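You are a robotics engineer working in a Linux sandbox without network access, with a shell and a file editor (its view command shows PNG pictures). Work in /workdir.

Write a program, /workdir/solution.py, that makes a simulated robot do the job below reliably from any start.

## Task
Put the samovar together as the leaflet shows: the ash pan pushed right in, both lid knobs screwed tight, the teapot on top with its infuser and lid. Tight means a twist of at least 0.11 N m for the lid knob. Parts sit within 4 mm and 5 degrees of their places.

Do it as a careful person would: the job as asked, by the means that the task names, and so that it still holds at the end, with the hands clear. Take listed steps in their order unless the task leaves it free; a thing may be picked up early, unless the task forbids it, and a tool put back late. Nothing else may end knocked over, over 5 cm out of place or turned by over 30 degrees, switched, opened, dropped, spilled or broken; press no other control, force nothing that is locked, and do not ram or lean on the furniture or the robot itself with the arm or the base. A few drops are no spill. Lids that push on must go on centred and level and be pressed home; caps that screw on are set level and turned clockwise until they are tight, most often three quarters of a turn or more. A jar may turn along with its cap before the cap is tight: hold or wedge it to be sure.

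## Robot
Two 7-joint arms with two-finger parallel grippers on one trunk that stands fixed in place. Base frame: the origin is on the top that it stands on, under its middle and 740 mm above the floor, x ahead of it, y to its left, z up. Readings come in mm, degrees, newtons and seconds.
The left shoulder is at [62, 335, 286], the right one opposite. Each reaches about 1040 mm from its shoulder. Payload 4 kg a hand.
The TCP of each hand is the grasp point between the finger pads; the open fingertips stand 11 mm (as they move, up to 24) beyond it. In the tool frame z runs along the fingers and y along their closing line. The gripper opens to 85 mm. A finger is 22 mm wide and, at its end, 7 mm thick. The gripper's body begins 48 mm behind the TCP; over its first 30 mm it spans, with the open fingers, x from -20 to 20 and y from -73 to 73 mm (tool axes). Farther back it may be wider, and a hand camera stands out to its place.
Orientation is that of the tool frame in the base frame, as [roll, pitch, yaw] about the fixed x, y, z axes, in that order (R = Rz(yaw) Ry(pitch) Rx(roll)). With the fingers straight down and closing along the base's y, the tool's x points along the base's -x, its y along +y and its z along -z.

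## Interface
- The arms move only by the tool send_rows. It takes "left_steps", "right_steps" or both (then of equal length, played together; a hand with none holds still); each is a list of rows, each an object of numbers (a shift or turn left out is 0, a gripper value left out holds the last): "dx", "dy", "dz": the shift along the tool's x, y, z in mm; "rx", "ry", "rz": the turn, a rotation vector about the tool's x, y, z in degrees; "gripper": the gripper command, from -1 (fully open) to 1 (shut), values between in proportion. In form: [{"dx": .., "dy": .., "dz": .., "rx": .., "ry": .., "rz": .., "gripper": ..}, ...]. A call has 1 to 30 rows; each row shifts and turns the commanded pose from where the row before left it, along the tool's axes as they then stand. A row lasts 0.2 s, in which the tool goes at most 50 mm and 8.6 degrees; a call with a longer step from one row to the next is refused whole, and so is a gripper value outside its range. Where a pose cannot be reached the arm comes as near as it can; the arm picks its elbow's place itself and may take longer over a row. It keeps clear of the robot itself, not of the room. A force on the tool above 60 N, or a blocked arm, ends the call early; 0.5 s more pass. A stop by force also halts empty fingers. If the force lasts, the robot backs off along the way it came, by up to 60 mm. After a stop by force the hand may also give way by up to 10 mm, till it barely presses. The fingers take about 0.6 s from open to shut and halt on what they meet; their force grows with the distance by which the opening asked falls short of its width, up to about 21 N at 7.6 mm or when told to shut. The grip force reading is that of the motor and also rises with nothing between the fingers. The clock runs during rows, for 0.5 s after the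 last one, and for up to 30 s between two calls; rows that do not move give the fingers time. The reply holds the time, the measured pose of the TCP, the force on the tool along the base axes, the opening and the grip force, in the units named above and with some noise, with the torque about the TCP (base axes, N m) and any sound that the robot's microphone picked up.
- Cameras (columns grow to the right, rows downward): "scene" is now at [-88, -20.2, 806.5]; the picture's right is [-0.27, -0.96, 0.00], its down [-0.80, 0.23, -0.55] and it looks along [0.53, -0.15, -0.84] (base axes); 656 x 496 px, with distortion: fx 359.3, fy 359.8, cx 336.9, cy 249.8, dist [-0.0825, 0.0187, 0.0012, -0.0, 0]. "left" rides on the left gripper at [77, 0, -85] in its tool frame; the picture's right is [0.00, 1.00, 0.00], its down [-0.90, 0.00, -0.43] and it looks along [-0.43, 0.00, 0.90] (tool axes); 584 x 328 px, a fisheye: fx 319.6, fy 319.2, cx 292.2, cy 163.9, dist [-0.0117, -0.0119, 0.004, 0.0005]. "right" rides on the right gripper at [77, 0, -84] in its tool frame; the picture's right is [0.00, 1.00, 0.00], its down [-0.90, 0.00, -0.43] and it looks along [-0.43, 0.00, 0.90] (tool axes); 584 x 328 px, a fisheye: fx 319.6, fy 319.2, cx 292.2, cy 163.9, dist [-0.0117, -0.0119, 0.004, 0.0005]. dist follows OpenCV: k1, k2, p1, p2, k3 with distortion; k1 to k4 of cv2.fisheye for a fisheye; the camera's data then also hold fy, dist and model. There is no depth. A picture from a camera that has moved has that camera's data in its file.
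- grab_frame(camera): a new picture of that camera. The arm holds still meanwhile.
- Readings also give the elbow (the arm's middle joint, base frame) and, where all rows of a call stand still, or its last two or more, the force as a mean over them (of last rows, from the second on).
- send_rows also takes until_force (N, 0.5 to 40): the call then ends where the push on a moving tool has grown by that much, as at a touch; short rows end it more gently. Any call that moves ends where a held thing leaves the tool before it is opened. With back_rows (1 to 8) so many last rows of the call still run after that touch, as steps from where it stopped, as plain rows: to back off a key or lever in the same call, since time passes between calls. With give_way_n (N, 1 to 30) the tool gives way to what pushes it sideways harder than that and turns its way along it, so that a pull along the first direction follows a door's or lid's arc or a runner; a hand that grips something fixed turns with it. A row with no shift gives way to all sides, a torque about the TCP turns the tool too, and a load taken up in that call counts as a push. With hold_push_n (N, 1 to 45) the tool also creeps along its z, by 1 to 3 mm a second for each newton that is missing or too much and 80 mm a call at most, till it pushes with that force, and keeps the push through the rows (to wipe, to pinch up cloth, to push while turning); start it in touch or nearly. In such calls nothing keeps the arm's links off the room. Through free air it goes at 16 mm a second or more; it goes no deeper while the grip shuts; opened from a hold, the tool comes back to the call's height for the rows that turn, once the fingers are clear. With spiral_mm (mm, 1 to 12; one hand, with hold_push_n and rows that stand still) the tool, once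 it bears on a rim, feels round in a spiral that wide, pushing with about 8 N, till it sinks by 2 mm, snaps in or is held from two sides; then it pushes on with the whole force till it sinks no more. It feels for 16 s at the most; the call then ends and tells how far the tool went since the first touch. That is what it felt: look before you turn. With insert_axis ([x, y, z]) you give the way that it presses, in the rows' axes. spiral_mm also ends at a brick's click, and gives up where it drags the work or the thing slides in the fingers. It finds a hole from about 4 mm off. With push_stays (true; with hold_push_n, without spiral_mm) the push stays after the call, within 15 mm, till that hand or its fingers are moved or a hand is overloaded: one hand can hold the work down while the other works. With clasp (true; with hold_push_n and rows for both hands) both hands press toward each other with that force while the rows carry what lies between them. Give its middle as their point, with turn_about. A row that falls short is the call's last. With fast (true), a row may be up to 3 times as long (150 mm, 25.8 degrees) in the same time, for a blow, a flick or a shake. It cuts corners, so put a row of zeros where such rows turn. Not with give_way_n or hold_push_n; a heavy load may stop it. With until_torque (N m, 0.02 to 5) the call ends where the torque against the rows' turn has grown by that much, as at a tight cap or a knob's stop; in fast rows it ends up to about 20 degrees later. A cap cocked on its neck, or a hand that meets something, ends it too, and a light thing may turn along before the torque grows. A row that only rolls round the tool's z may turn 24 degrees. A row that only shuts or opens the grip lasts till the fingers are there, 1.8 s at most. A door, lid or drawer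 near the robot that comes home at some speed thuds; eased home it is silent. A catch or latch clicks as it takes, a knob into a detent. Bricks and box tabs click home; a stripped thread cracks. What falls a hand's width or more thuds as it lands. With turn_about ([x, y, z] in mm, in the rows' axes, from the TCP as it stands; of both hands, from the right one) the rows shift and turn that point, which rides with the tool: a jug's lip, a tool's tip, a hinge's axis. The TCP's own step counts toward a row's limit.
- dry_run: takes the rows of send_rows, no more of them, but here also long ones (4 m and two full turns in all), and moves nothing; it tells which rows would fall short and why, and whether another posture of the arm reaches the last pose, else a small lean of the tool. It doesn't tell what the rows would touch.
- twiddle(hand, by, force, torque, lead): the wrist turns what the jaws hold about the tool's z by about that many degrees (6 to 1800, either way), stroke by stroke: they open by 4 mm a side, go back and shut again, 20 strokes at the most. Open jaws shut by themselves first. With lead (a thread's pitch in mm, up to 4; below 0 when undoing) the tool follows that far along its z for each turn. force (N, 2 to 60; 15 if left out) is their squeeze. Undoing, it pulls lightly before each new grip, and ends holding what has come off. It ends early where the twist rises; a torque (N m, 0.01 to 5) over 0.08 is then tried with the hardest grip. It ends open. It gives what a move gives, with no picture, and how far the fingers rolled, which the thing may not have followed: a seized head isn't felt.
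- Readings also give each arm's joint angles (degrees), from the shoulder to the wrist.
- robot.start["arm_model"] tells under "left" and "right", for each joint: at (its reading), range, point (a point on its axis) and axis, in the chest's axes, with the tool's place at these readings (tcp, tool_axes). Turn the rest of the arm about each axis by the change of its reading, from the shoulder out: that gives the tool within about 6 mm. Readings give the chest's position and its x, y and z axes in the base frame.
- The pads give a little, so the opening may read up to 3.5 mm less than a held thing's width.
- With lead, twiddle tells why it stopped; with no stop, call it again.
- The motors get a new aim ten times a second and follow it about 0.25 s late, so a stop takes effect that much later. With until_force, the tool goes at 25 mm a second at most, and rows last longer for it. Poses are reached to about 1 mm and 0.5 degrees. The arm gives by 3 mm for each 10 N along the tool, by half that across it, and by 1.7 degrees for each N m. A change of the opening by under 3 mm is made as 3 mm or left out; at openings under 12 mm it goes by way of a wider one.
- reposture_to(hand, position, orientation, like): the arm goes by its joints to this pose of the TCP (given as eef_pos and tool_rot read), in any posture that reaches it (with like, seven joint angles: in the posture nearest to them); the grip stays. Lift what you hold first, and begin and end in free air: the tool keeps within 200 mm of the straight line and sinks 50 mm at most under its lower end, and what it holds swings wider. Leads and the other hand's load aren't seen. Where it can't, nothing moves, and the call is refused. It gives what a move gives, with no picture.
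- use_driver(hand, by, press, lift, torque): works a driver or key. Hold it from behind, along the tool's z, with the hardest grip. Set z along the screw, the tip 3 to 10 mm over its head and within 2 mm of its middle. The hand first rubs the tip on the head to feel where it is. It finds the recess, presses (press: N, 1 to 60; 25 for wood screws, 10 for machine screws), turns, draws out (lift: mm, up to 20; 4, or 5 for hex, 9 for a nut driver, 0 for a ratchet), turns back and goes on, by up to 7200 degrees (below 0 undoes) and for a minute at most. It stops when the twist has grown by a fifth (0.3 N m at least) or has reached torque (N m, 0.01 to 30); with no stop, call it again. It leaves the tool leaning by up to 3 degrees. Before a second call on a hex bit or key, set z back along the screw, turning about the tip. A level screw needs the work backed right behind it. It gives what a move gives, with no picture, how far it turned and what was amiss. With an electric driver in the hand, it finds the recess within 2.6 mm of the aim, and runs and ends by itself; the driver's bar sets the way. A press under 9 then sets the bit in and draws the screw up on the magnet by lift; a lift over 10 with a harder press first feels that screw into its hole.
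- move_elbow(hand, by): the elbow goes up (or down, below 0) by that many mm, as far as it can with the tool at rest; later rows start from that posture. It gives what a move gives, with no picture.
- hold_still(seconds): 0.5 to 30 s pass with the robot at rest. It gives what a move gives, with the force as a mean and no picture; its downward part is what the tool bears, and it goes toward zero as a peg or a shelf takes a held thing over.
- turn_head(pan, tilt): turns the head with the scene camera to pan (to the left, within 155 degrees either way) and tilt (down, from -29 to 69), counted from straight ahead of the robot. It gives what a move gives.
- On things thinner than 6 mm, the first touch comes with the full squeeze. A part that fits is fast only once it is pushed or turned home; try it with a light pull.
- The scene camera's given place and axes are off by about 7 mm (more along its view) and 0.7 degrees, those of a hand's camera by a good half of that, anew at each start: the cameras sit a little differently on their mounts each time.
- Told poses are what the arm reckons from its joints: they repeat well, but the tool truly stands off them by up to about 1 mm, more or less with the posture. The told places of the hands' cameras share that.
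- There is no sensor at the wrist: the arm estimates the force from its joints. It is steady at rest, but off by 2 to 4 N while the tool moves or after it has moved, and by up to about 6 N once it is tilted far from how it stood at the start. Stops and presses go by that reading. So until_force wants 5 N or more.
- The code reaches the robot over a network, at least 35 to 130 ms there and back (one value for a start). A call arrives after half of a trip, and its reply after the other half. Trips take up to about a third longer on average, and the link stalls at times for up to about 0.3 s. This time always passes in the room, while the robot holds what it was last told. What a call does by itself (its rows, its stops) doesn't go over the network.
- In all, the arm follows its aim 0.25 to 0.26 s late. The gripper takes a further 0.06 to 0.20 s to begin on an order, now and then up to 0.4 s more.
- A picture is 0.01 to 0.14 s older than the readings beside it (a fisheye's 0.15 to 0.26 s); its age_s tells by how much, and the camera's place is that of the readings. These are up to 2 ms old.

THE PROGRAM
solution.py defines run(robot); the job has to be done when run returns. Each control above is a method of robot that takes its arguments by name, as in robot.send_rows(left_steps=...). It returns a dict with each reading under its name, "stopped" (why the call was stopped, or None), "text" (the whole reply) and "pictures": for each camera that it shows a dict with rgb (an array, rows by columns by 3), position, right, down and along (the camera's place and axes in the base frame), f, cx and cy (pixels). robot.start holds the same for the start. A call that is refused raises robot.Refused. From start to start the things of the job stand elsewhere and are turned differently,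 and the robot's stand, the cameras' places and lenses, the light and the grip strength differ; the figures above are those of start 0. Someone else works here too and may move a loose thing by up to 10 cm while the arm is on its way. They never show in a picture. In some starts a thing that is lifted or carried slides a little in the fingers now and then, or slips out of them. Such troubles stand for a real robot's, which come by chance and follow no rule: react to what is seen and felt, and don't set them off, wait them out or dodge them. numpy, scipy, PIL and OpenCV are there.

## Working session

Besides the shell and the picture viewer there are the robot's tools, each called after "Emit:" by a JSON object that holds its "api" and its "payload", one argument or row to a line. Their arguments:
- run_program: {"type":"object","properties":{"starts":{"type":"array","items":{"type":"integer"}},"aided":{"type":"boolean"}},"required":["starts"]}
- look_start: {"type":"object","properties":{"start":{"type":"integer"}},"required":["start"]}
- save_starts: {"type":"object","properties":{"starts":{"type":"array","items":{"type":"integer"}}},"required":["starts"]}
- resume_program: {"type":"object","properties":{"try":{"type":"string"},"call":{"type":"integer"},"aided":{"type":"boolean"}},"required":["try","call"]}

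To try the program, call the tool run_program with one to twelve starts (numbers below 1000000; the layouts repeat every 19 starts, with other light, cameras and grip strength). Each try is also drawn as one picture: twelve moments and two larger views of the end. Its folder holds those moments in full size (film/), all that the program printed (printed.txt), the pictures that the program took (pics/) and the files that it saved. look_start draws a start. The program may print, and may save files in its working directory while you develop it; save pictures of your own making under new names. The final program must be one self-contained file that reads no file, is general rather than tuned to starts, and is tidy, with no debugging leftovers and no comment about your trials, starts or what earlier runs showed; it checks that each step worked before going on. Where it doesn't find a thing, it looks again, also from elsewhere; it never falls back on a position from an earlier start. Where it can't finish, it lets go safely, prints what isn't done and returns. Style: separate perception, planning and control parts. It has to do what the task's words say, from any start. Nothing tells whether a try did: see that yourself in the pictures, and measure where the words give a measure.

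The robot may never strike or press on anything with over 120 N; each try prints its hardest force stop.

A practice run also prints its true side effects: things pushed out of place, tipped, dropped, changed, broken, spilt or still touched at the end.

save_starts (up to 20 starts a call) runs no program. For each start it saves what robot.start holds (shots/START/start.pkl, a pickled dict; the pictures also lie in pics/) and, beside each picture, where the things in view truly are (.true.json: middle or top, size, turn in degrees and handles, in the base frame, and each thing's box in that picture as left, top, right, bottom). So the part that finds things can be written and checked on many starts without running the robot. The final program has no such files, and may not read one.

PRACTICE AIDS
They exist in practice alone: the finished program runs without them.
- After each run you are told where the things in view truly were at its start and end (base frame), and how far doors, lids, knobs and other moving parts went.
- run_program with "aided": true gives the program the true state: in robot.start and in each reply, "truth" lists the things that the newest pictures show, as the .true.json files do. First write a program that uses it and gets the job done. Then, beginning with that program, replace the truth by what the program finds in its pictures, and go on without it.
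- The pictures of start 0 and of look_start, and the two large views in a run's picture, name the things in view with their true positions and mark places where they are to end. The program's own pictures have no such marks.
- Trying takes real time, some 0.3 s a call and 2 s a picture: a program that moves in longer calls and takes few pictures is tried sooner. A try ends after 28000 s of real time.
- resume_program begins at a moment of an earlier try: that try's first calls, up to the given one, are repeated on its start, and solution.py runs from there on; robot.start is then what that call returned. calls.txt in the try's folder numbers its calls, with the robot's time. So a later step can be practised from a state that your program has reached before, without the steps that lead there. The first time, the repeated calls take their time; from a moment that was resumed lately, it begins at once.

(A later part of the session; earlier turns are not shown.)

```bash
cd /workdir; wc -l src/*; ls runs | tail -15
```

```text
      0 src/__pycache__
    109 src/a_base.py
    170 src/b_shape.py
    272 src/c_parts.py
    212 src/d_body.py
    219 src/e_camera.py
    463 src/f_vision.py
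    273 src/f_watch.py
    424 src/g_plan.py
     94 src/h_control.py
    640 src/i_job.py
   2876 total
035_start234
035_start235
035_start236
036_start224
036_start225
036_start237
036_start238
036_start239
036_start240
036_start241
036_start242
036_start243
036_start244
036_start245
036_start246
```

```bash
cd /workdir; cat src/i_job.py
```

```text
from h_control import *  # DEV

# ======================================================================================
# The job
# ======================================================================================

TIGHT = 0.19  # N m
TOLERANCE = 3.2, 3.7  # how far a part may seem to sit from its place, in mm and degrees
RATTLE = 1.0  # by how much the loose tap handle may turn while the other parts go on
LID_PLAY = 2.4  # how far the lid slides along with a knob before it turns
SLACK = 2.5  # how much sooner or later than expected a part may bear on its seat
PATIENCE = 20  # steps that are spent on one part at most
ABOVE_ALL = 360.0  # a height at which the tool clears everything on the table
POKES = [(0.0, 0.0)] + [(r * np.cos(a), r * np.sin(a)) for r in (1.3, 2.6) for a in np.radians([0, 180, 60, 240, 120, 300])]
SLOT_TRIES = [(0, 0.5), (0, 4), (3, 2), (-3, 2), (0, 8), (0, -3), (3, 7), (-3, 7), (0, 12), (6, 2), (-6, 2)]  # aside and up


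@dataclass
class Load:
    """A part in the fingers. Its poses are in the tool's frame."""
    name: str
    grip: Grip
    taken: np.ndarray  # as it lay when the fingers shut
    held: np.ndarray  # as it lies now


def require(stopped):
    if stopped:
        raise Trouble(stopped)


def succeeds(step, *arguments):
    """Runs a step and tells whether it went through. The arithmetic can fail on a picture that shows too little."""
    try:
        step(*arguments)
    except (Trouble, ArithmeticError, LookupError, ValueError) as trouble:
        if not isinstance(trouble, Trouble): import traceback, sys; traceback.print_exc(file=sys.stdout)  # DEV
        print(f"Trouble: {trouble}")
        return False
    return True


class Job:
    def __init__(self, robot):
        self.rig, self.watcher = Rig(robot), Watcher()
        self.planner = Planner(self.rig.arms)
        self.hand, self.load = "left", None  # the working hand and what it holds
        self.at_rim = None  # the hand whose fingers are at the boiler's rim
        self.way_out = []  # tool poses through which the working hand gets back to free air
        self.done = set()  # the parts that were found to sit as they should

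    @property
    def world(self):
        return self.watcher.world

    @property
    def undone(self):
        return [seat.name for seat in SEATS if seat.name not in self.done]

    def is_laden(self, hand):
        return self.load is not None and hand == self.hand

    # Getting about

    def park(self, hand):
        rig, q = self.rig, self.planner.parks[hand]
        if gap(rig.tool(hand), rig.arms[hand].tool_pose(q))[0] > 30:
            if "boiler" in self.watcher.lost and rig.tool(hand)[2, 3] < ABOVE_ALL:
                rig.feel(hand, moved(rig.aims[hand], (ABOVE_ALL - rig.tool(hand)[2, 3]) * Z), force=12)
            self.travel(q, hand)

    def make_room_for(self, hand):
        """Parks the other arm; this one too if it is in the way."""
        if not succeeds(self.park, other(hand)):
            self.park(hand)
            self.park(other(hand))

    def park_both(self):
        self.make_room_for(self.hand)
        self.park(self.hand)

    def use(self, hand):
        self.make_room_for(hand)
        self.hand = hand

    def surroundings(self, hand):
        """The world without the part in the hand, and the balls of the hand with that part."""
        balls = hand_balls(self.rig.opening(hand))
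        if not self.is_laden(hand):
            return self.world, balls
        return self.world.changed(**{self.load.name: None}), np.vstack([balls, load_balls(kind_of(self.load.name), self.load.held)])

    def travel(self, q, hand=None):
        rig, hand = self.rig, hand or self.hand
        world, balls = self.surroundings(hand)
        path = self.planner.route(world, hand, rig.posture(hand), q, balls, rig.posture(other(hand)), self.is_laden(hand))
        try:
            if path is None:
                raise Trouble(f"the {hand} arm finds no free way")
            for end in path:
                start = rig.posture(hand)
                for waypoint in np.linspace(start, end, int(np.abs(end - start).max() / 70) + 2)[1:]:
                    require(rig.swing_to(hand, waypoint))
        except Trouble:
            rig.arms[hand].shun(q)
            raise

    def roll_to(self, angle):
        """Turns the last joint to that angle, or as far towards it as there is room."""
        rig, hand = self.rig, self.hand
        world, balls = self.surroundings(hand)
        q = np.linspace(rig.posture(hand), np.append(rig.posture(hand)[:6], angle), 40)
        room = self.planner.room(world, hand, q, balls, rig.posture(other(hand)))
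        free = q[np.minimum.accumulate(room) > min(room[0] - 2, 8)]
        if abs(free[-1, 6] - q[0, 6]) > 5:
            require(rig.roll_to(hand, free[-1, 6]))

    def back_out(self):
        while self.way_out:
            self.rig.line(self.hand, self.way_out.pop())

    # Looking

    def look(self, camera=None):
        if self.load:
            self.world.things[self.load.name] = self.rig.tool(self.hand) @ self.load.held
        camera = camera or self.hand
        return self.watcher.picture(camera, self.rig.frame(camera), self.rig.bodies())

    def look_at(self, point, distance=300.0):
        """Takes a picture of a point with the empty hand that gets there best; None if there is no such hand."""
        views = {hand: not self.is_laden(hand) and self.planner.view(self.world, hand, point, distance, q)
                 for hand, q in self.rig.postures().items()}
        if not any(views.values()):
            return None
        hand = cheapest(views)
        self.make_room_for(hand)
        self.travel(views[hand].q, hand)
        return self.look(hand)

    def watch_samovar(self, hand, focus):
        """Measures the samovar with a hand's camera, again if it seems to be on the move."""
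        for _ in range(3):
            before, picture = self.world.things["boiler"], self.look(hand)
            if self.is_laden(hand):
                self.check_load(picture)
            self.watcher.follow_samovar(picture, focus)
            if gap(before, self.world.things["boiler"])[0] < 4:
                break
            self.rig.call("hold_still", seconds=1.0)

    def find_samovar(self):
        """Finds the samovar after it has moved, first from afar and then from above."""
        self.park_both()
        from_afar = self.watcher.sight_samovar(self.look("scene"))
        picture = self.look_at(self.world.top(), 200.0)
        if not (self.watcher.sight_samovar(picture) if picture else from_afar):
            raise Trouble("the samovar is nowhere to be seen")
        self.watcher.lost.discard("boiler")

    def get_bearings(self):
        """Finds the table, the wall and the boiler before the arms go anywhere."""
        rig, watcher = self.rig, self.watcher
        pictures = [self.look(camera) for camera in ("scene", *HANDS)]
        watcher.read_room(pictures)
        for angle in (70, -70, 0):
            if "boiler" in self.world.things and watcher.drawings > 4.5:
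                break
            for hand in HANDS:
                rig.line(hand, moved(rig.aims[hand], 45 * Z))
                rig.roll_to(hand, angle)
            pictures += [self.look(camera) for camera in (*HANDS, "scene")]
            watcher.read_room(pictures)
        if "boiler" not in self.world.things:
            raise Trouble("the boiler is nowhere to be seen")
        return pictures

    def calibrate(self, hand):
        """Views the boiler from two heights and two sides, and returns the pictures."""
        rig, point = self.rig, apply(self.world.things["boiler"], (0, 0, 180))
        view = self.planner.view(self.world, hand, point, 170.0, rig.posture(hand), 100.0)
        if not view:
            return []
        self.use(hand)
        self.travel(view.q)
        side = 1 if view.q[6] > 0 else -1
        self.roll_to(side * max(70, abs(view.q[6])))
        pictures = [self.look()]
        self.watcher.sight_boiler(pictures[0])
        self.roll_to(rig.posture(hand)[6] - 170 * side)
        pictures.append(self.look())
        self.watcher.sight_boiler(pictures[1])
        self.way_out = [rig.aims[hand]]
        require(rig.line(hand, rig.aims[hand] @ shift(z=100)))
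        pictures.append(self.look())
        self.roll_to(rig.posture(hand)[6] + 170 * side)
        pictures.append(self.look())
        self.way_out = [rig.aims[hand] @ shift(z=-60)]
        self.back_out()
        self.watcher.calibrate_hand(pictures)
        return pictures

    def survey(self):
        self.watcher = watcher = Watcher()
        pictures = self.get_bearings()
        self.planner.choose_parks(self.world, self.rig.postures())
        close = []
        for hand in HANDS:
            close += self.calibrate(hand)
        self.use(other(self.hand))
        pictures.append(self.look("scene"))
        watcher.world = self.world.changed(lid=None)
        heads = [picture for picture in pictures if picture.camera == "scene"]
        watcher.calibrate_head(heads)
        watcher.read_room(heads + close)
        watcher.review(heads[-1])
        for picture in close[0::4] + close[1::4]:
            watcher.review(picture)
        watcher.calibrate_head(heads)
        watcher.review(heads[-1])
        if watcher.drawings < 8:
            picture = self.look_at(self.world.middle("leaflet"), 330.0)
            watcher.read_room(heads + close + [picture] * bool(picture))
        self.planner.choose_parks(self.world, self.rig.postures())

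    def search(self, name, looks):
        """Looks at the likeliest places that have not been searched, till the thing is found."""
        for _ in range(looks):
            spot = self.watcher.spot_to_search(name) if name in self.watcher.missing() else None
            if spot is None:
                break
            picture = self.look_at(spot)
            if picture:
                self.watcher.review(picture)
            self.watcher.give_up_on(spot)

    # Handling

    def grip_pose(self, plan):
        """The tool's pose for the planned grip on the part as it now lies."""
        name, grip = plan.name, plan.grip
        if name in self.watcher.lost:
            raise Trouble(f"the {name} has gone")
        T = nearest_alike(kind_of(name), self.world.things[name], plan.pick.T @ inverse(grip.T)) @ grip.T
        distance, angle = gap(T, plan.pick.T)
        if distance > 20 or angle > 15 or swept_room(self.world, T[None], hand_balls(grip.spread))[0] < 0:
            raise Trouble(f"the {name} lies otherwise than planned")
        return T

    def grasp(self, plan):
        rig, watcher, hand, name, grip = self.rig, self.watcher, plan.hand, plan.name, plan.grip
        self.planner.tried[name].append(plan.pick.T)
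        self.use(hand)
        rig.open_to(hand, grip.spread)
        self.travel(plan.pick.q)
        pictures = [self.look()]
        watcher.review(pictures[0])
        T = self.grip_pose(plan)
        self.way_out = [T @ shift(z=-HOVER)]
        require(rig.line(hand, T @ shift(z=-50)) or rig.feel(hand, T @ shift(z=-28)))
        pictures.append(self.look())
        watcher.measure(pictures, name)
        T = self.grip_pose(plan)
        require(rig.line(hand, T @ shift(z=-20)))
        if rig.feel(hand, T, near=SLACK) and gap(rig.tool(hand), T)[0] > SLACK:
            raise Trouble(f"the fingers bear on something on their way to the {name}")
        rig.open_to(hand, 0)
        if abs(rig.opening(hand) - grip.width) > grip.give:
            rig.open_to(hand, grip.spread)
            watcher.lose(name)
            raise Trouble(f"the fingers missed the {name}")
        off = inverse(rig.tool(hand)) @ T
        held = shift(off[0, 3], 0, off[2, 3]) @ turn(Y, rotvec(off[:3, :3])[1]) @ inverse(grip.T)
        self.load, self.way_out = Load(name, grip, held, held), []
        self.world.fitted.discard(name)

    def take(self, plan):
        rig, hand = self.rig, plan.hand
        height = clearing_height(self.world, plan.name)
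        self.grasp(plan)
        self.way_out = [moved(rig.aims[hand], height * Z)]
        require(rig.line(hand, moved(rig.aims[hand], 15 * Z), 5) or rig.line(hand, self.way_out[0]))
        self.way_out = []

    def check_load(self, picture):
        """Finds out whether the part is still in the fingers, and how it lies there."""
        load, tool = self.load, self.rig.tool(self.hand)
        if self.rig.opening(self.hand) < 5:
            raise Trouble(f"the {load.name} slipped out")
        if not load.grip.blind:
            held = self.watcher.in_fingers(picture, load.name, tool, load.held)
            load.held = held if max(gap(held, load.taken)) > 2 else load.taken
            self.world.things[load.name] = tool @ load.held

    def tool_for(self, goal):
        """The tool's pose, near its present one, that brings the part in the fingers to a goal."""
        load = self.load
        return nearest_alike(kind_of(load.name), goal, self.rig.tool(self.hand) @ load.held) @ inverse(load.held)

    def let_go(self):
        """Opens the fingers and backs off; returns two pictures of the part."""
        rig, hand, load = self.rig, self.hand, self.load
        self.world.things[load.name] = rig.tool(hand) @ load.held
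        self.load, self.way_out = None, [rig.tool(hand) @ shift(z=-HOVER)]
        rig.open_to(hand, load.grip.spread)
        require(rig.line(hand, rig.aims[hand] @ shift(z=-28), 10))
        pictures = [self.look()]
        self.back_out()
        return pictures + [self.look()]

    def put_down(self, stance):
        """Sets the part in the fingers down on the table."""
        rig, hand, load = self.rig, self.hand, self.load
        goal = stance.T @ inverse(load.grip.T)
        self.travel(stance.q)
        self.check_load(self.look())
        T = self.tool_for(goal)
        self.way_out = [moved(T, LIFT * Z)]
        require(rig.line(hand, moved(T, 10 * Z)))
        rig.feel(hand, moved(T, -6 * Z), 1.5, 6, 10)
        pictures = self.let_go()
        T = pose([*self.world.things[load.name][:2, 3], goal[2, 3]], goal[:3, :3])
        self.world.things[load.name] = upright(T, 0.0) if angle_between(T[:3, 2], Z) < 30 else T
        self.watcher.fallen.add(kind_of(load.name))
        self.watcher.measure(pictures, load.name)

    def aim_at(self, seat):
        """Looks at the part in the fingers and at its seat; returns the tool's pose that seats it."""
        mouth = seat.place - np.multiply(seat.way, seat.depth * (seat.way[2] < 0))
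        self.watch_samovar(self.hand, apply(self.world.things["boiler"], mouth))
        return self.tool_for(self.world.goal(seat))

    def insert(self, seat, T):
        """Feels the part into its seat. Where it bears too soon, it has either slid in the fingers or met the seat's rim."""
        rig, hand = self.rig, self.hand
        stages = [(seat.depth + 3, 4)] + [(seat.depth - 6, 1.5), (4, 4.5)] * (seat.depth > 15) + [(seat.thread - 6, 1.5)]
        guided = np.clip(seat.depth - seat.thread - 4, SLACK, 11)  # from this height on it can only sink into place
        for dx, dy in POKES:
            any(rig.feel(hand, moved(T, (dx, dy, height)), step, 6, seat.thread + SLACK - height) for height, step in stages)
            if abs(rig.tool(hand)[2, 3] - T[2, 3] - seat.thread) > SLACK:
                self.check_load(self.look())
                T = self.tool_for(self.world.goal(seat))
            short = rig.tool(hand)[2, 3] - T[2, 3] - seat.thread
            if -SLACK < short < guided:
                return
            require(rig.line(hand, moved(rig.aims[hand], max(3, seat.depth + 3 - seat.thread - short) * Z), 10))
            if short < 0:
                break
        self.done.discard(seat.on)
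        self.watcher.lose("boiler")
        raise Trouble(f"the {seat.name} does not find its seat")

    def screw_on(self, seat, least=0.0):
        """Screws the knob tight, which takes that many degrees at least."""
        rig, hand, rolled, stopped = self.rig, self.hand, 0.0, None
        while not stopped and rolled < 3000:
            stopped = rig.twiddle(hand, by=1200, torque=TIGHT, lead=1.0, force=20)
            rolled += max(rig.reading["fingers rolled"], 30)
        if "torque asked for" not in (stopped or ""):
            raise Trouble(f"the knob does not get tight: {stopped}")
        if rolled < least:
            rig.twiddle(hand, by=-rolled - 200, lead=-1.0, force=40)
            rig.open_to(hand, 0)
            self.back_out()
            raise Trouble("the knob binds")
        self.straighten_lid(seat)

    def straighten_lid(self, seat):
        """Turns back the lid that has come along with a knob, by shutting the fingers where that knob belongs."""
        rig, hand, world = self.rig, self.hand, self.world
        boiler, tool = world.things["boiler"], rig.tool(hand)
        around = unit(np.cross(Z, boiler[:3, :3] @ seat.place))
        roll = (heading(tool[:3, 1]) - heading(around)) % 180 - 180 * (rig.posture(hand)[6] * rig.arms[hand].clockwise > 0)
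        T = moved(tool @ turn(Z, roll), (apply(boiler, seat.place) - tool[:3, 3]) * (1, 1, 0))
        rig.open_to(hand, self.load.grip.spread)
        require(rig.line(hand, moved(T, LID_PLAY * around)))
        rig.open_to(hand, 0)
        rig.line(hand, T)
        world.things.update({name: boiler @ PLACES[name] for name in world.fitted if kind_of(name) in ("lid", "knob")})

    def reach_for_rim(self, hand, stance):
        for back in (45, 0):
            self.watch_samovar(hand, stance.T[:3, 3])
            T = self.world.things["boiler"] @ stance.on_boiler
            if gap(T, stance.T)[0] > 20:
                raise Trouble("the samovar stands elsewhere")
            self.at_rim = hand
            require(self.rig.feel(hand, T @ shift(z=-back)))

    def hold_rim(self, hand, stance):
        rig = self.rig
        rig.open_to(hand, RIM[0].spread)
        self.travel(stance.q, hand)
        if succeeds(self.reach_for_rim, hand, stance):
            rig.open_to(hand, 0)
        if abs(rig.opening(hand) - RIM[0].width) > 4:
            self.watcher.lose("boiler")
            raise Trouble("the fingers did not get hold of the boiler's rim")
        self.watcher.follow_turn(self.look(hand), apply(rig.aims[hand], (0, 0, 15)))

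    def release_rim(self):
        hand, self.at_rim = self.at_rim, None
        if hand:
            self.rig.open_to(hand, RIM[0].spread)
            self.rig.line(hand, self.rig.aims[hand] @ shift(z=-HOVER))

    def shunt(self, hand, stance, course):
        """Slides the boiler over the table by its rim."""
        self.use(hand)
        self.hold_rim(hand, stance)
        start = self.world.things["boiler"]
        any(self.rig.line(hand, start @ inverse(course[0]) @ T @ stance.on_boiler, 4, until_force=20) for T in course[1:])
        self.world.things.update(self.world.samovar(upright(self.rig.tool(hand) @ inverse(stance.on_boiler), 0.0)))
        self.release_rim()
        self.watcher.lose("boiler")

    def enter_slot(self, seat, T):
        """Feels the pan's nose into the slot, trying round about when it bears on the front; returns the aim that fitted."""
        rig, hand, (across, way) = self.rig, self.hand, self.world.goal(seat)[:3, :2].T
        for aside, lift in SLOT_TRIES:
            aim = moved(T, aside * across)
            require(rig.line(hand, moved(aim, lift * Z - (seat.depth + 4) * way), 5))
            rig.line(hand, moved(aim, lift * Z - (seat.depth - 9) * way), 1.5, until_force=5)
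            if seat.depth - (aim - rig.tool(hand))[:3, 3] @ way > 3.2:
                return aim
            require(rig.line(hand, moved(rig.aims[hand], -6 * way), 5))
        self.watcher.lose("boiler")
        raise Trouble("the pan does not find its slot")

    def push_pan(self, seat, T):
        """Pushes the pan towards the tool pose T till it stops."""
        rig, hand, way = self.rig, self.hand, self.world.goal(seat)[:3, 1]
        rim = rig.tool(self.at_rim)
        stages = [(45, 2.5, 30), (25, 4, 15), (6, 4, 12), (-25, 1.5, 8)]
        stages = [stage for stage in stages if (T - rig.aims[hand])[:3, 3] @ way > stage[0] + 5]
        for i, (short, step, force) in enumerate(stages):
            home = moved(T, (rig.tool(self.at_rim) - rim)[:3, 3] @ way * way)
            if rig.line(hand, moved(home, -short * way), step, until_force=force if i else 26):
                break
        self.world.things["boiler"] = moved(self.world.things["boiler"], (rig.tool(self.at_rim) - rim)[:3, 3] @ way * way)
        rig.line(hand, rig.tool(hand))
        if (self.tool_for(self.world.goal(seat)) - rig.tool(hand))[:3, 3] @ way > TOLERANCE[0]:
            raise Trouble("the pan sticks")

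    def fit_pan(self, stance, seat):
        """Pushes the pan into its slot while the other hand holds the boiler."""
        rig, hand = self.rig, self.hand
        self.hold_rim(other(hand), stance.brace)
        self.way_out.append(moved(self.tool_for(self.world.goal(seat)), -(seat.depth + 10) * self.world.goal(seat)[:3, 1]))
        require(rig.line(hand, self.way_out[-1], 10))
        self.push_pan(seat, self.enter_slot(seat, self.aim_at(seat)))

    def lower_in(self, T, seat):
        """Lowers a part on to its seat; a knob is screwed tight there."""
        rig, hand = self.rig, self.hand
        if seat.thread:
            if angle_between(T[:3, 2], -Z) > 3:
                raise Trouble("the knob has tilted in the fingers")
            require(rig.line(hand, moved(T, (seat.depth + 15) * Z)))
            self.roll_to(-150 * rig.arms[hand].clockwise)
            T = self.tool_for(self.world.goal(seat))
        require(rig.feel(hand, moved(T, (seat.depth + 6) * Z)))
        self.insert(seat, self.aim_at(seat))
        if seat.thread:
            self.screw_on(seat, 500)

    def fit_in(self, stance, seat):
        self.planner.tried[seat.name].append(stance.T)
        self.travel(stance.q)
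        self.way_out = [self.rig.aims[self.hand]]
        T = self.aim_at(seat)
        if gap(T, stance.T)[0] > 40:
            raise Trouble("the samovar stands elsewhere")
        if seat.name == "pan":
            self.fit_pan(stance, seat)
        else:
            self.lower_in(T, seat)
        self.confirm(seat, self.let_go())

    def drive_home(self, seat):
        """Takes hold of the pan or a knob where it sits, and pushes or screws it on."""
        plan = self.planner.transfer(self.world, seat.name, self.world.goal(seat), seat, self.rig.postures(), {}, set())
        if not plan:
            raise Trouble(f"the {seat.name} is out of reach")
        self.grasp(plan)
        if seat.thread:
            self.screw_on(seat)
        else:
            self.hold_rim(other(plan.hand), plan.place.brace)
            self.push_pan(seat, moved(self.rig.aims[plan.hand], -self.world.offset(seat)[1, 3] * self.world.goal(seat)[:3, 1]))
        self.confirm(seat, self.let_go())

    def sits_right(self, seat, pictures):
        """Measures a part at its seat, and tells whether it and the part that carries it are in their places."""
        self.world.fitted.discard(seat.name)
        try:
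            self.watcher.follow_samovar(pictures[-1], self.world.goal(seat)[:3, 3])
        finally:
            self.world.fitted.add(seat.name)
        self.watcher.measure(pictures, seat.name)
        seats = [seat, SEAT_OF["lid"]] if seat.thread else [seat]
        limits = TOLERANCE[0], TOLERANCE[1] - RATTLE * (seat.name == "handle" and "insert" not in self.done)
        return all(np.less(gap(self.world.offset(each), np.eye(4)), limits).all() for each in seats)

    def confirm(self, seat, pictures):
        self.release_rim()
        if not self.sits_right(seat, pictures):
            raise Trouble(f"the {seat.name} does not sit right")
        self.done.add(seat.name)

    def note_drop(self):
        """Notes that the part has left the fingers: into its seat, or else to somewhere on the table."""
        name, world, self.load = self.load.name, self.world, None
        seat, place = SEAT_OF[name], world.things[name][:2, 3]
        miss = np.linalg.norm(world.goal(seat)[:2, 3] - place) if seat.on in world.samovar() else np.inf
        if 15 <= miss < 130:
            self.done.discard(seat.on)
        if miss < 15:
            self.watcher.suppose_seated(name, upright(world.things[name], seat.place[2]))
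        else:
            world.things[name] = resting(kind_of(name), (0, 0), *place)
            self.watcher.lose(name)

    def recover(self):
        """Gets the hands back to free air and empties them."""
        rig, hand, load = self.rig, self.hand, self.load
        if load:
            self.world.things[load.name] = rig.tool(hand) @ load.held
            if self.world.is_fast(SEAT_OF[load.name]):
                self.world.fitted.add(load.name)
                self.let_go()
            elif rig.opening(hand) < 5:
                self.note_drop()
        self.back_out()
        self.release_rim()
        if "boiler" in self.watcher.lost:
            self.find_samovar()
        if self.load:
            self.use(hand)
            load.grip = replace(load.grip, T=inverse(load.held))
            stance = self.planner.set_down(self.world, load.name, hand, load.grip, rig.posture(hand))
            if not stance:
                raise Trouble(f"there is no place to put the {load.name} down")
            self.put_down(stance)
            self.watcher.doubt(load.name)

    def locate(self, name):
        """Makes sure that it is known where the things on the table lie, this part above all."""
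        watcher = self.watcher
        watcher.review(self.look("scene"))
        for each in watcher.missing():
            self.search(each, 12 if each == name else 2)
        if name in watcher.missing():
            watcher.sight_on_samovar(self.look_twice_at(self.world.top(), (130.0, 180.0)), name)
        if name in watcher.missing():
            watcher.suppose_seated(name, self.world.goal(SEAT_OF[name]))
            raise Trouble(f"the {name} is nowhere on the table")

    def look_twice_at(self, point, distances=(100.0, 160.0, 220.0)):
        """Takes two close pictures of a point from different sides."""
        picture = next(filter(None, (self.look_at(point, distance) for distance in distances)), None)
        if not picture:
            raise Trouble("no camera gets close enough")
        self.hand = picture.camera
        angle = self.rig.posture(self.hand)[6]
        self.roll_to(angle - np.copysign(110, angle))
        return [picture, self.look()]

    def bring(self, seat):
        """Brings a part to its seat, or makes that easier."""
        question, well_seen = (self.world, seat, self.rig.postures()), self.watcher.grain[seat.name] < 0.8
        if shunt := self.planner.shunt(self.world, [SEAT_OF[name] for name in self.undone], self.rig.postures()):
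            self.shunt(*shunt)
        elif plan := self.planner.next_transfer(*question) or self.planner.make_way(*question) or (well_seen and self.planner.pluck(*question)):
            self.take(plan)
            if plan.seated:
                self.fit_in(plan.place, seat)
            else:
                self.put_down(plan.place)
        else:
            for picture in self.look_twice_at(self.world.middle(seat.name)):
                self.watcher.review(picture)
            raise Trouble(f"there is no way to bring the {seat.name} to its seat")

    def advance(self, seat):
        """Does one step towards getting a part on its seat."""
        name = seat.name
        if name in self.world.fitted:
            right = self.sits_right(seat, self.look_twice_at(apply(self.world.things[name], GRIPS[kind_of(name)][0].T[:3, 3])))
            if self.world.is_fast(seat):
                self.drive_home(seat)
            elif right:
                self.done.add(name)
        if name not in self.done:
            self.locate(name)
            self.bring(seat)

    def step(self, name):
        """Recovers from the last step and, unless that has undone an earlier part, goes on with this one."""
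        done = set(self.done)
        self.recover()
        if self.done == done:
            self.advance(SEAT_OF[name])

    def work_on(self):
        """Works on the first part that isn't done. It passes over one that is at its seat and can't be bettered."""
        tries = Counter()
        while names := [name for name in self.undone if tries[name] < PATIENCE or name not in self.world.fitted - self.watcher.supposed]:
            if tries[names[0]] == PATIENCE:
                break
            tries[names[0]] += 1
            succeeds(self.step, names[0])

    def assemble(self):
        """Fits the parts in the leaflet's order, and at last checks the loose tap handle once more."""
        if any(succeeds(self.survey) for _ in range(3)):
            self.work_on()
        if not self.undone:
            self.done.discard("handle")
            self.work_on()

    def lay_off(self):
        """Lowers the part in the fingers on to whatever is under it, and lets go."""
        rig, hand = self.rig, self.hand
        rig.feel(hand, moved(rig.aims[hand], -rig.tool(hand)[2, 3] * Z), force=6)
        self.let_go()

    def retire(self):
        """Empties the hands and gets them clear."""
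        if not succeeds(self.recover) and self.load:
            succeeds(self.lay_off)
        if self.planner.parks:
            succeeds(self.park_both)


def run(robot):
    job = Job(robot)
    job.assemble()
    job.retire()
    print("Not done: " + ", ".join(job.undone) if job.undone else "The samovar is assembled.")
```

```bash
cd /workdir; cat src/f_watch.py
```

```text
from f_vision import *  # DEV

NAMES = ["boiler", "block"] + [seat.name for seat in SEATS]
HAND_MOUNT = np.array([2.5, 2.5, 4.5, 0.4, 0.4, 0.4])
HEAD_MOUNT = np.array([6, 6, 9, 0.8, 0.8, 0.8])


class Watcher:
    """Keeps the world up to date from pictures."""

    def __init__(self):
        self.world = World()
        self.mounts, self.whites = {}, {}
        self.grain = {}  # for each thing, the size of a pixel where it was last measured
        self.lost, self.fallen, self.supposed = set(), set(), set()
        self.vacant = np.empty((0, 3))  # places where a thing was looked for in vain; only a close look may overrule that
        self.drawings = 0.0  # how many of the leaflet's drawings were made out
        self.spots = np.mgrid[-200:1200:35, -900:900:35, 12:13].reshape(3, -1).T.astype(float)
        self.searched = np.zeros(len(self.spots), bool)

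    def picture(self, camera, data, bodies):
        """A picture with the robot masked out. Each body holds an arm's balls, its tool's pose and its opening."""
        picture = Picture(camera, data, self.mounts.get(camera, np.eye(4)))
        for hand, (balls, tool, opening) in bodies.items():
            picture.hide_balls(balls[:14] if hand == camera else balls)
            if hand == camera:
                picture.tool, picture.opening = tool, opening
                if hand not in self.mounts:
                    self.mounts[hand] = shift_to_pads([picture])
                    picture.T = picture.told @ self.mounts[hand]
                picture.hide_fingers()
        if self.world.table is not None:
            picture.balance(self.world, self.whites.get(camera))
            self.whites[camera] = picture.white
        return picture

    def missing(self):
        return [name for name in NAMES[1:] if name not in self.world.things or name in self.lost]

    def note(self, picture, name, T):
        self.world.things[name] = T
        self.grain[name] = picture.pixel_size(self.world.middle(name))
        self.lost.discard(name)
        self.supposed.discard(name)

    def doubt(self, name):
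        """Has the next close look make out anew which way up a thing lies."""
        self.grain[name] = max(self.grain[name], 1.0)

    def lose(self, name):
        self.lost.add(name)
        self.world.fitted.discard(name)
        self.fallen.add(kind_of(name))
        self.searched[:] = False

    def suppose_seated(self, name, T):
        """Has the next look at a part's seat tell whether it is there, at about that pose."""
        self.world.things[name] = T
        self.world.fitted.add(name)
        self.supposed.add(name)
        self.lost.discard(name)

    def read_room(self, pictures):
        """Finds the table, the larger things, the leaflet and the wall."""
        world = self.world
        world.table = find_table([picture for picture in pictures if picture.camera == "scene"])
        for picture in pictures:
            picture.balance(world)
            wanted = [name for name in ("boiler", "lid") if name not in world.things]
            for name, T in discover(picture, world, wanted).items() if wanted else ():
                self.note(picture, name, T)
        self.drawings, world.things["leaflet"] = find_leaflet(pictures, world)
        world.things["wall"] = wall_behind(world.table, world.things["leaflet"])

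    def sight_boiler(self, picture):
        """Finds the boiler anew, before anything is fitted to it."""
        found = discover(picture, World(table=self.world.table), ["boiler"])
        if found and picture.pixel_size(found["boiler"][:3, 3]) < 0.8 * self.grain.get("boiler", np.inf):
            self.note(picture, "boiler", found["boiler"])
        return bool(found)

    def calibrate_hand(self, pictures):
        """Finds how a hand's camera sits on its mount from several views of the boiler, and which way that faces."""
        bare = World(table=self.world.table)
        mount = self.mounts[pictures[0].camera] @ shift_to_pads(pictures)
        for picture in pictures:
            picture.T = picture.told @ mount
            picture.hide_fingers()
        evidences = [Evidence(picture, bare) for picture in pictures]
        boiler = [Group(["boiler"], self.world.things["boiler"], (8, 8, 0, 0, 0, 5))]
        things = adjust(pictures, {"boiler": boiler[0].pivot}, boiler, (12, 6), HAND_MOUNT)
        T = best_facing(evidences, bare.changed(**things), things["boiler"])
        things = adjust(pictures, {"boiler": T}, boiler, (6, 4, 2), HAND_MOUNT)
        if np.median([judge(picture, things, "boiler").quality for picture in pictures]) < 0.45:
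            raise Trouble("the views of the boiler don't agree")
        self.mounts[pictures[0].camera] = inverse(pictures[0].told) @ pictures[0].T
        self.note(pictures[-1], "boiler", things["boiler"])

    def calibrate_head(self, pictures):
        """Finds how the scene camera sits from the things that the hands have seen; forgets what only it has seen."""
        picture, world = pictures[-1], self.world
        found = discover(picture, World(table=world.table), ["boiler"])
        if found:
            ways = [apply(T, (0, 0, 120)) - picture.eye for T in (found["boiler"], world.things["boiler"])]
            picture.T = pose(picture.eye, swing(*ways) @ picture.T[:3, :3])
        self.world = world = world.changed(**{name: None for name, grain in self.grain.items() if grain > 1.8})
        adjust([picture], world.things, [Group(list(set(NAMES) & set(world.things)), np.eye(4), np.zeros(6))], (6, 3, 2), HEAD_MOUNT)
        self.mounts["scene"] = inverse(picture.told) @ picture.T
        for each in pictures:
            each.T = each.told @ self.mounts["scene"]

    def review(self, picture):
        """Checks the loose things that a picture shows, and looks in it for those that are missing."""
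        world, absent, sought = self.world, set(), self.missing()
        if Faces(picture, {"boiler": world.things["boiler"]}, "boiler").share > 0.6:
            things, verdict = self.fit_samovar(picture, world)
            across = np.cross((things["boiler"] - world.things["boiler"])[:3, 3], unit(world.middle("boiler") - picture.eye))
            if verdict.share > 0.4 and (verdict.quality < 0.25 or np.linalg.norm(across) > 10):
                self.lose("boiler")
                raise Trouble("the samovar is not where it was")
        for name in set(NAMES[1:]) - {*world.fitted, *sought}:
            finer = self.grain[name] / picture.pixel_size(world.middle(name))
            if Faces(picture, world.things, name).share > (0.35 if finer > 1.5 else 0.6):
                things = adjust([picture], world.things, [level_group(world, name, 3, 4)], (4, 2))
                verdict = judge(picture, things, name)
                if world.middle(name)[2] > MOAT[2]:
                    verdict = verdict.tinged
                if verdict.quality < 0.3:
                    absent.add(name)
                if name in absent or finer > 1.5 or (finer > 0.8 and not verdict.found):
                    sought.append(name)
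                elif finer > 0.8:
                    self.note(picture, name, things[name])
        found = discover(picture, world.changed(**dict.fromkeys(sought)), sought, self.fallen) if sought else {}
        for name, T in found.items():
            middle = apply(T, SHAPES[kind_of(name)].centre)
            if picture.camera != "scene" or not (cdist([middle], self.vacant) < 20).any():
                alikes = [each for each in sought if kind_of(each) == kind_of(name)]
                name = min(alikes, key=lambda each: self.strangeness(each, middle, each in absent))
                self.note(picture, name, T)
                sought.remove(name)
        for name in absent.intersection(sought):
            self.vacant = np.vstack([self.vacant, world.middle(name)])
            self.lose(name)
        spots, rays = self.spots, unit(self.spots - picture.eye)
        distance = np.linalg.norm(spots - picture.eye, axis=1)
        self.searched |= picture.shows(spots) & (distance < 520) & (cast_all(world.things, picture.eye, rays)[0] > distance - 40)

    def strangeness(self, name, middle, absent):
        """How unlikely it is that the thing seen there is the one of that name."""
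        if name not in self.world.things:
            return 60.0
        distance = np.linalg.norm(middle - self.world.middle(name))
        return min(distance, 50.0) if absent or name in self.lost else distance

    def spot_to_search(self, name):
        """Where to look next for a thing; None when all of the table has been searched."""
        left = ~self.searched & (self.world.inside_table(self.spots) > 0)
        left &= self.world.changed(**{name: None}).room(self.spots[:, None], 0.0) > 5
        if not left.any():
            return None
        likely = self.world.middle(name if name in self.world.things else "boiler")
        spots = self.spots[left]
        worth = np.exp(-cdist(spots, spots, "sqeuclidean") / 130 ** 2) @ np.exp(-np.linalg.norm(spots - likely, axis=1) / 150)
        return spots[worth.argmax()]

    def give_up_on(self, spot):
        self.searched |= np.linalg.norm(self.spots - spot, axis=1) < 80

    def measure(self, pictures, name):
        """Measures a part from close by."""
        world, kind = self.world, kind_of(name)
        if kind == "lid" and "knob" not in map(kind_of, world.fitted):
            world.things[name] = turned_to_studs(pictures, world.things[name])
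        if name in world.fitted:
            return self.inspect(pictures, SEAT_OF[name])
        T = world.things[name]
        steady = T[2, 2] > 0.999 and abs(T[2, 3]) < 1
        group = Group([name], pose(world.middle(name)), (3, 3, 0, 0, 0, 6) if steady else (3, 3, 1.5, 3, 3, 6))
        things = adjust(pictures, world.things, [group], (6, 3, 2))
        if steady and kind == "handle":  # it is so short that the least disagreement between pictures would turn it
            things = adjust(pictures[-1:], things, [group], (3, 2))
        verdicts = [judge(picture, things, name) for picture in pictures]
        if world.middle(name)[2] > MOAT[2]:
            verdicts = [verdict.tinged for verdict in verdicts]
        if not any(verdict.found for verdict in verdicts) or any(v.share > 0.5 and v.quality < 0.3 for v in verdicts):
            self.lose(name)
            raise Trouble(f"the {kind} is not where it was")
        self.note(pictures[-1], name, things[name])

    def fit_samovar(self, picture, world, focus=None):
        """The things of a world with its samovar laid on the picture, most closely about a point, and how well it lies."""
        names = list(world.samovar())
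        groups = [Group(names, world.things["boiler"], (5, 5, 0, 0, 0, 3))]
        for loose in world.fitted & {"lid", "teapot"}:
            play = 0.0 if "ring" in names else 0.5
            knobs = [name for name in world.fitted if SEAT_OF[name].thread and SEAT_OF[name].on == loose]
            groups.append(Group([loose, *knobs], world.things[loose], (play, play, 0, 0, 0, 2)))
        things = adjust([picture], world.things, groups, (7, 3))
        if focus is not None:
            things = adjust([picture], things, [Group(names, pose(focus), (0.7, 0.7, 0, 0, 0, 0), 45.0)], (2,))
        return things, judge_together(picture, things, names)

    def follow_samovar(self, picture, focus):
        """Measures the boiler and all that is fitted to it, if the picture shows enough of them."""
        things, verdict = self.fit_samovar(picture, self.world, focus)
        in_view = verdict.share > 0.28
        if in_view and verdict.refuted:
            self.lose("boiler")
            raise Trouble("the samovar is not where it was")
        if in_view or (verdict.edges > 0.5 and gap(things["boiler"], self.world.things["boiler"])[0] < 3):
            self.world.things.update(things)

    def follow_turn(self, picture, point):
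        """Measures how the samovar has turned about the point at which it was gripped."""
        names = list(self.world.samovar())
        things = adjust([picture], self.world.things, [Group(names, pose(point), (0.7, 0.7, 0, 0, 0, 3))], (7, 3, 2))
        if judge_together(picture, things, names).quality > 0.35:
            self.world.things.update(things)

    def sight_samovar(self, picture):
        """Looks for the samovar near where it was, and tells whether it was found."""
        world, T = self.world, self.world.things["boiler"]
        evidence = Evidence(picture, world.changed(**dict.fromkeys(world.samovar())))
        for step, count in (10, 14), (3, 6), (1.5, 3):
            T = moved(T, evidence.slide_group(world.samovar(T), step, count)[1])
        T = self.fit_samovar(picture, world.changed(**world.samovar(T)))[0]["boiler"]
        things, verdict = self.fit_samovar(picture, world.changed(**world.samovar(best_facing([evidence], world, T))))
        if verdict.found:
            world.things.update(things)
        return verdict.found

    def sight_on_samovar(self, pictures, name):
        """Looks for a part that has come to lie in the open boiler or on top of it."""
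        world = self.world.changed(**{name: None})
        trials = [(0.0, T, Group([name], pose(apply(T, SHAPES[kind_of(name)].centre)), (3, 3, 3, 5, 5, 5)))
                  for picture in pictures for T in poses_on_samovar(picture, world, kind_of(name))]
        merit, T = best_fit(pictures, world.things, name, trials)
        self.last = merit, T  # DEV
        if merit > 0.3 and np.mean([judge(picture, {**world.things, name: T}, name).tinged.quality for picture in pictures]) > 0.47:
            self.note(pictures[-1], name, T)

    def in_fingers(self, picture, name, tool, held):
        """How the part in the fingers lies in the tool's frame, given that it may have sunk or swung between them."""
        pads, T = frame(apply(tool, 15 * Z), tool[:3, 1], -Z), tool @ held
        sunk, swung = (Group([name], pads, (4, 0, 0.4, 4 * (name in ("lid", "teapot")), 0, angle)) for angle in (0, 8))
        trials = [(0.1 * bool(drop), moved(T, drop * pads[:3, 0]), sunk) for drop in (0, 5, 10, 15, -5)]
        trials += [(0.15 + 0.05 * bool(drop or angle), pads @ shift(drop) @ turn(Z, angle) @ inverse(pads) @ T, swung)
                   for drop in (0, 6) for angle in (0, 12, -12, 25, -25)]
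        merit, seen = best_fit([picture], self.world.things, name, trials, 0.8)
        return inverse(tool) @ seen if merit > 0.35 else held

    def inspect(self, pictures, seat):
        """Measures a part at its seat, as level if that explains the pictures."""
        world, name = self.world, seat.name
        goal, pivot = world.goal(seat), pose(world.middle(name))
        T, level = upright(world.things[name], goal[2, 3]), Group([name], pivot, (2, 2, 0, 0, 0, 4))
        if name == "pan":
            starts = [goal @ shift(y=-out) for out in range(0, 60, 6)]
        elif REPEATS[kind_of(name)] < ROUND:
            starts = [T @ turn(Z, sign * yaw) for yaw in (4, 8, 13, 20) for sign in (1, -1)]
        else:
            starts = [goal]
        merit, T = best_fit(pictures, world.things, name, [(0.0, T, level)] + [(0.03, each, level) for each in starts], 0.85)
        anyhow = Group([name], pivot, (2, 2, 2, 4, 4, 4))
        askew = best_fit(pictures, world.things, name, [(0.15, each, anyhow) for each in (T, moved(goal, 5 * Z), world.things[name])], 0.85)
        merit, T = max((merit, T), askew, key=first)
        if merit < (seat.proof if name in self.supposed else 0.2):
            self.lose(name)
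            raise Trouble(f"the {name} is not at its seat")
        self.note(pictures[-1], name, T)
        if seat.thread and world.is_fast(seat):
            world.turn_lid_with(seat)
```

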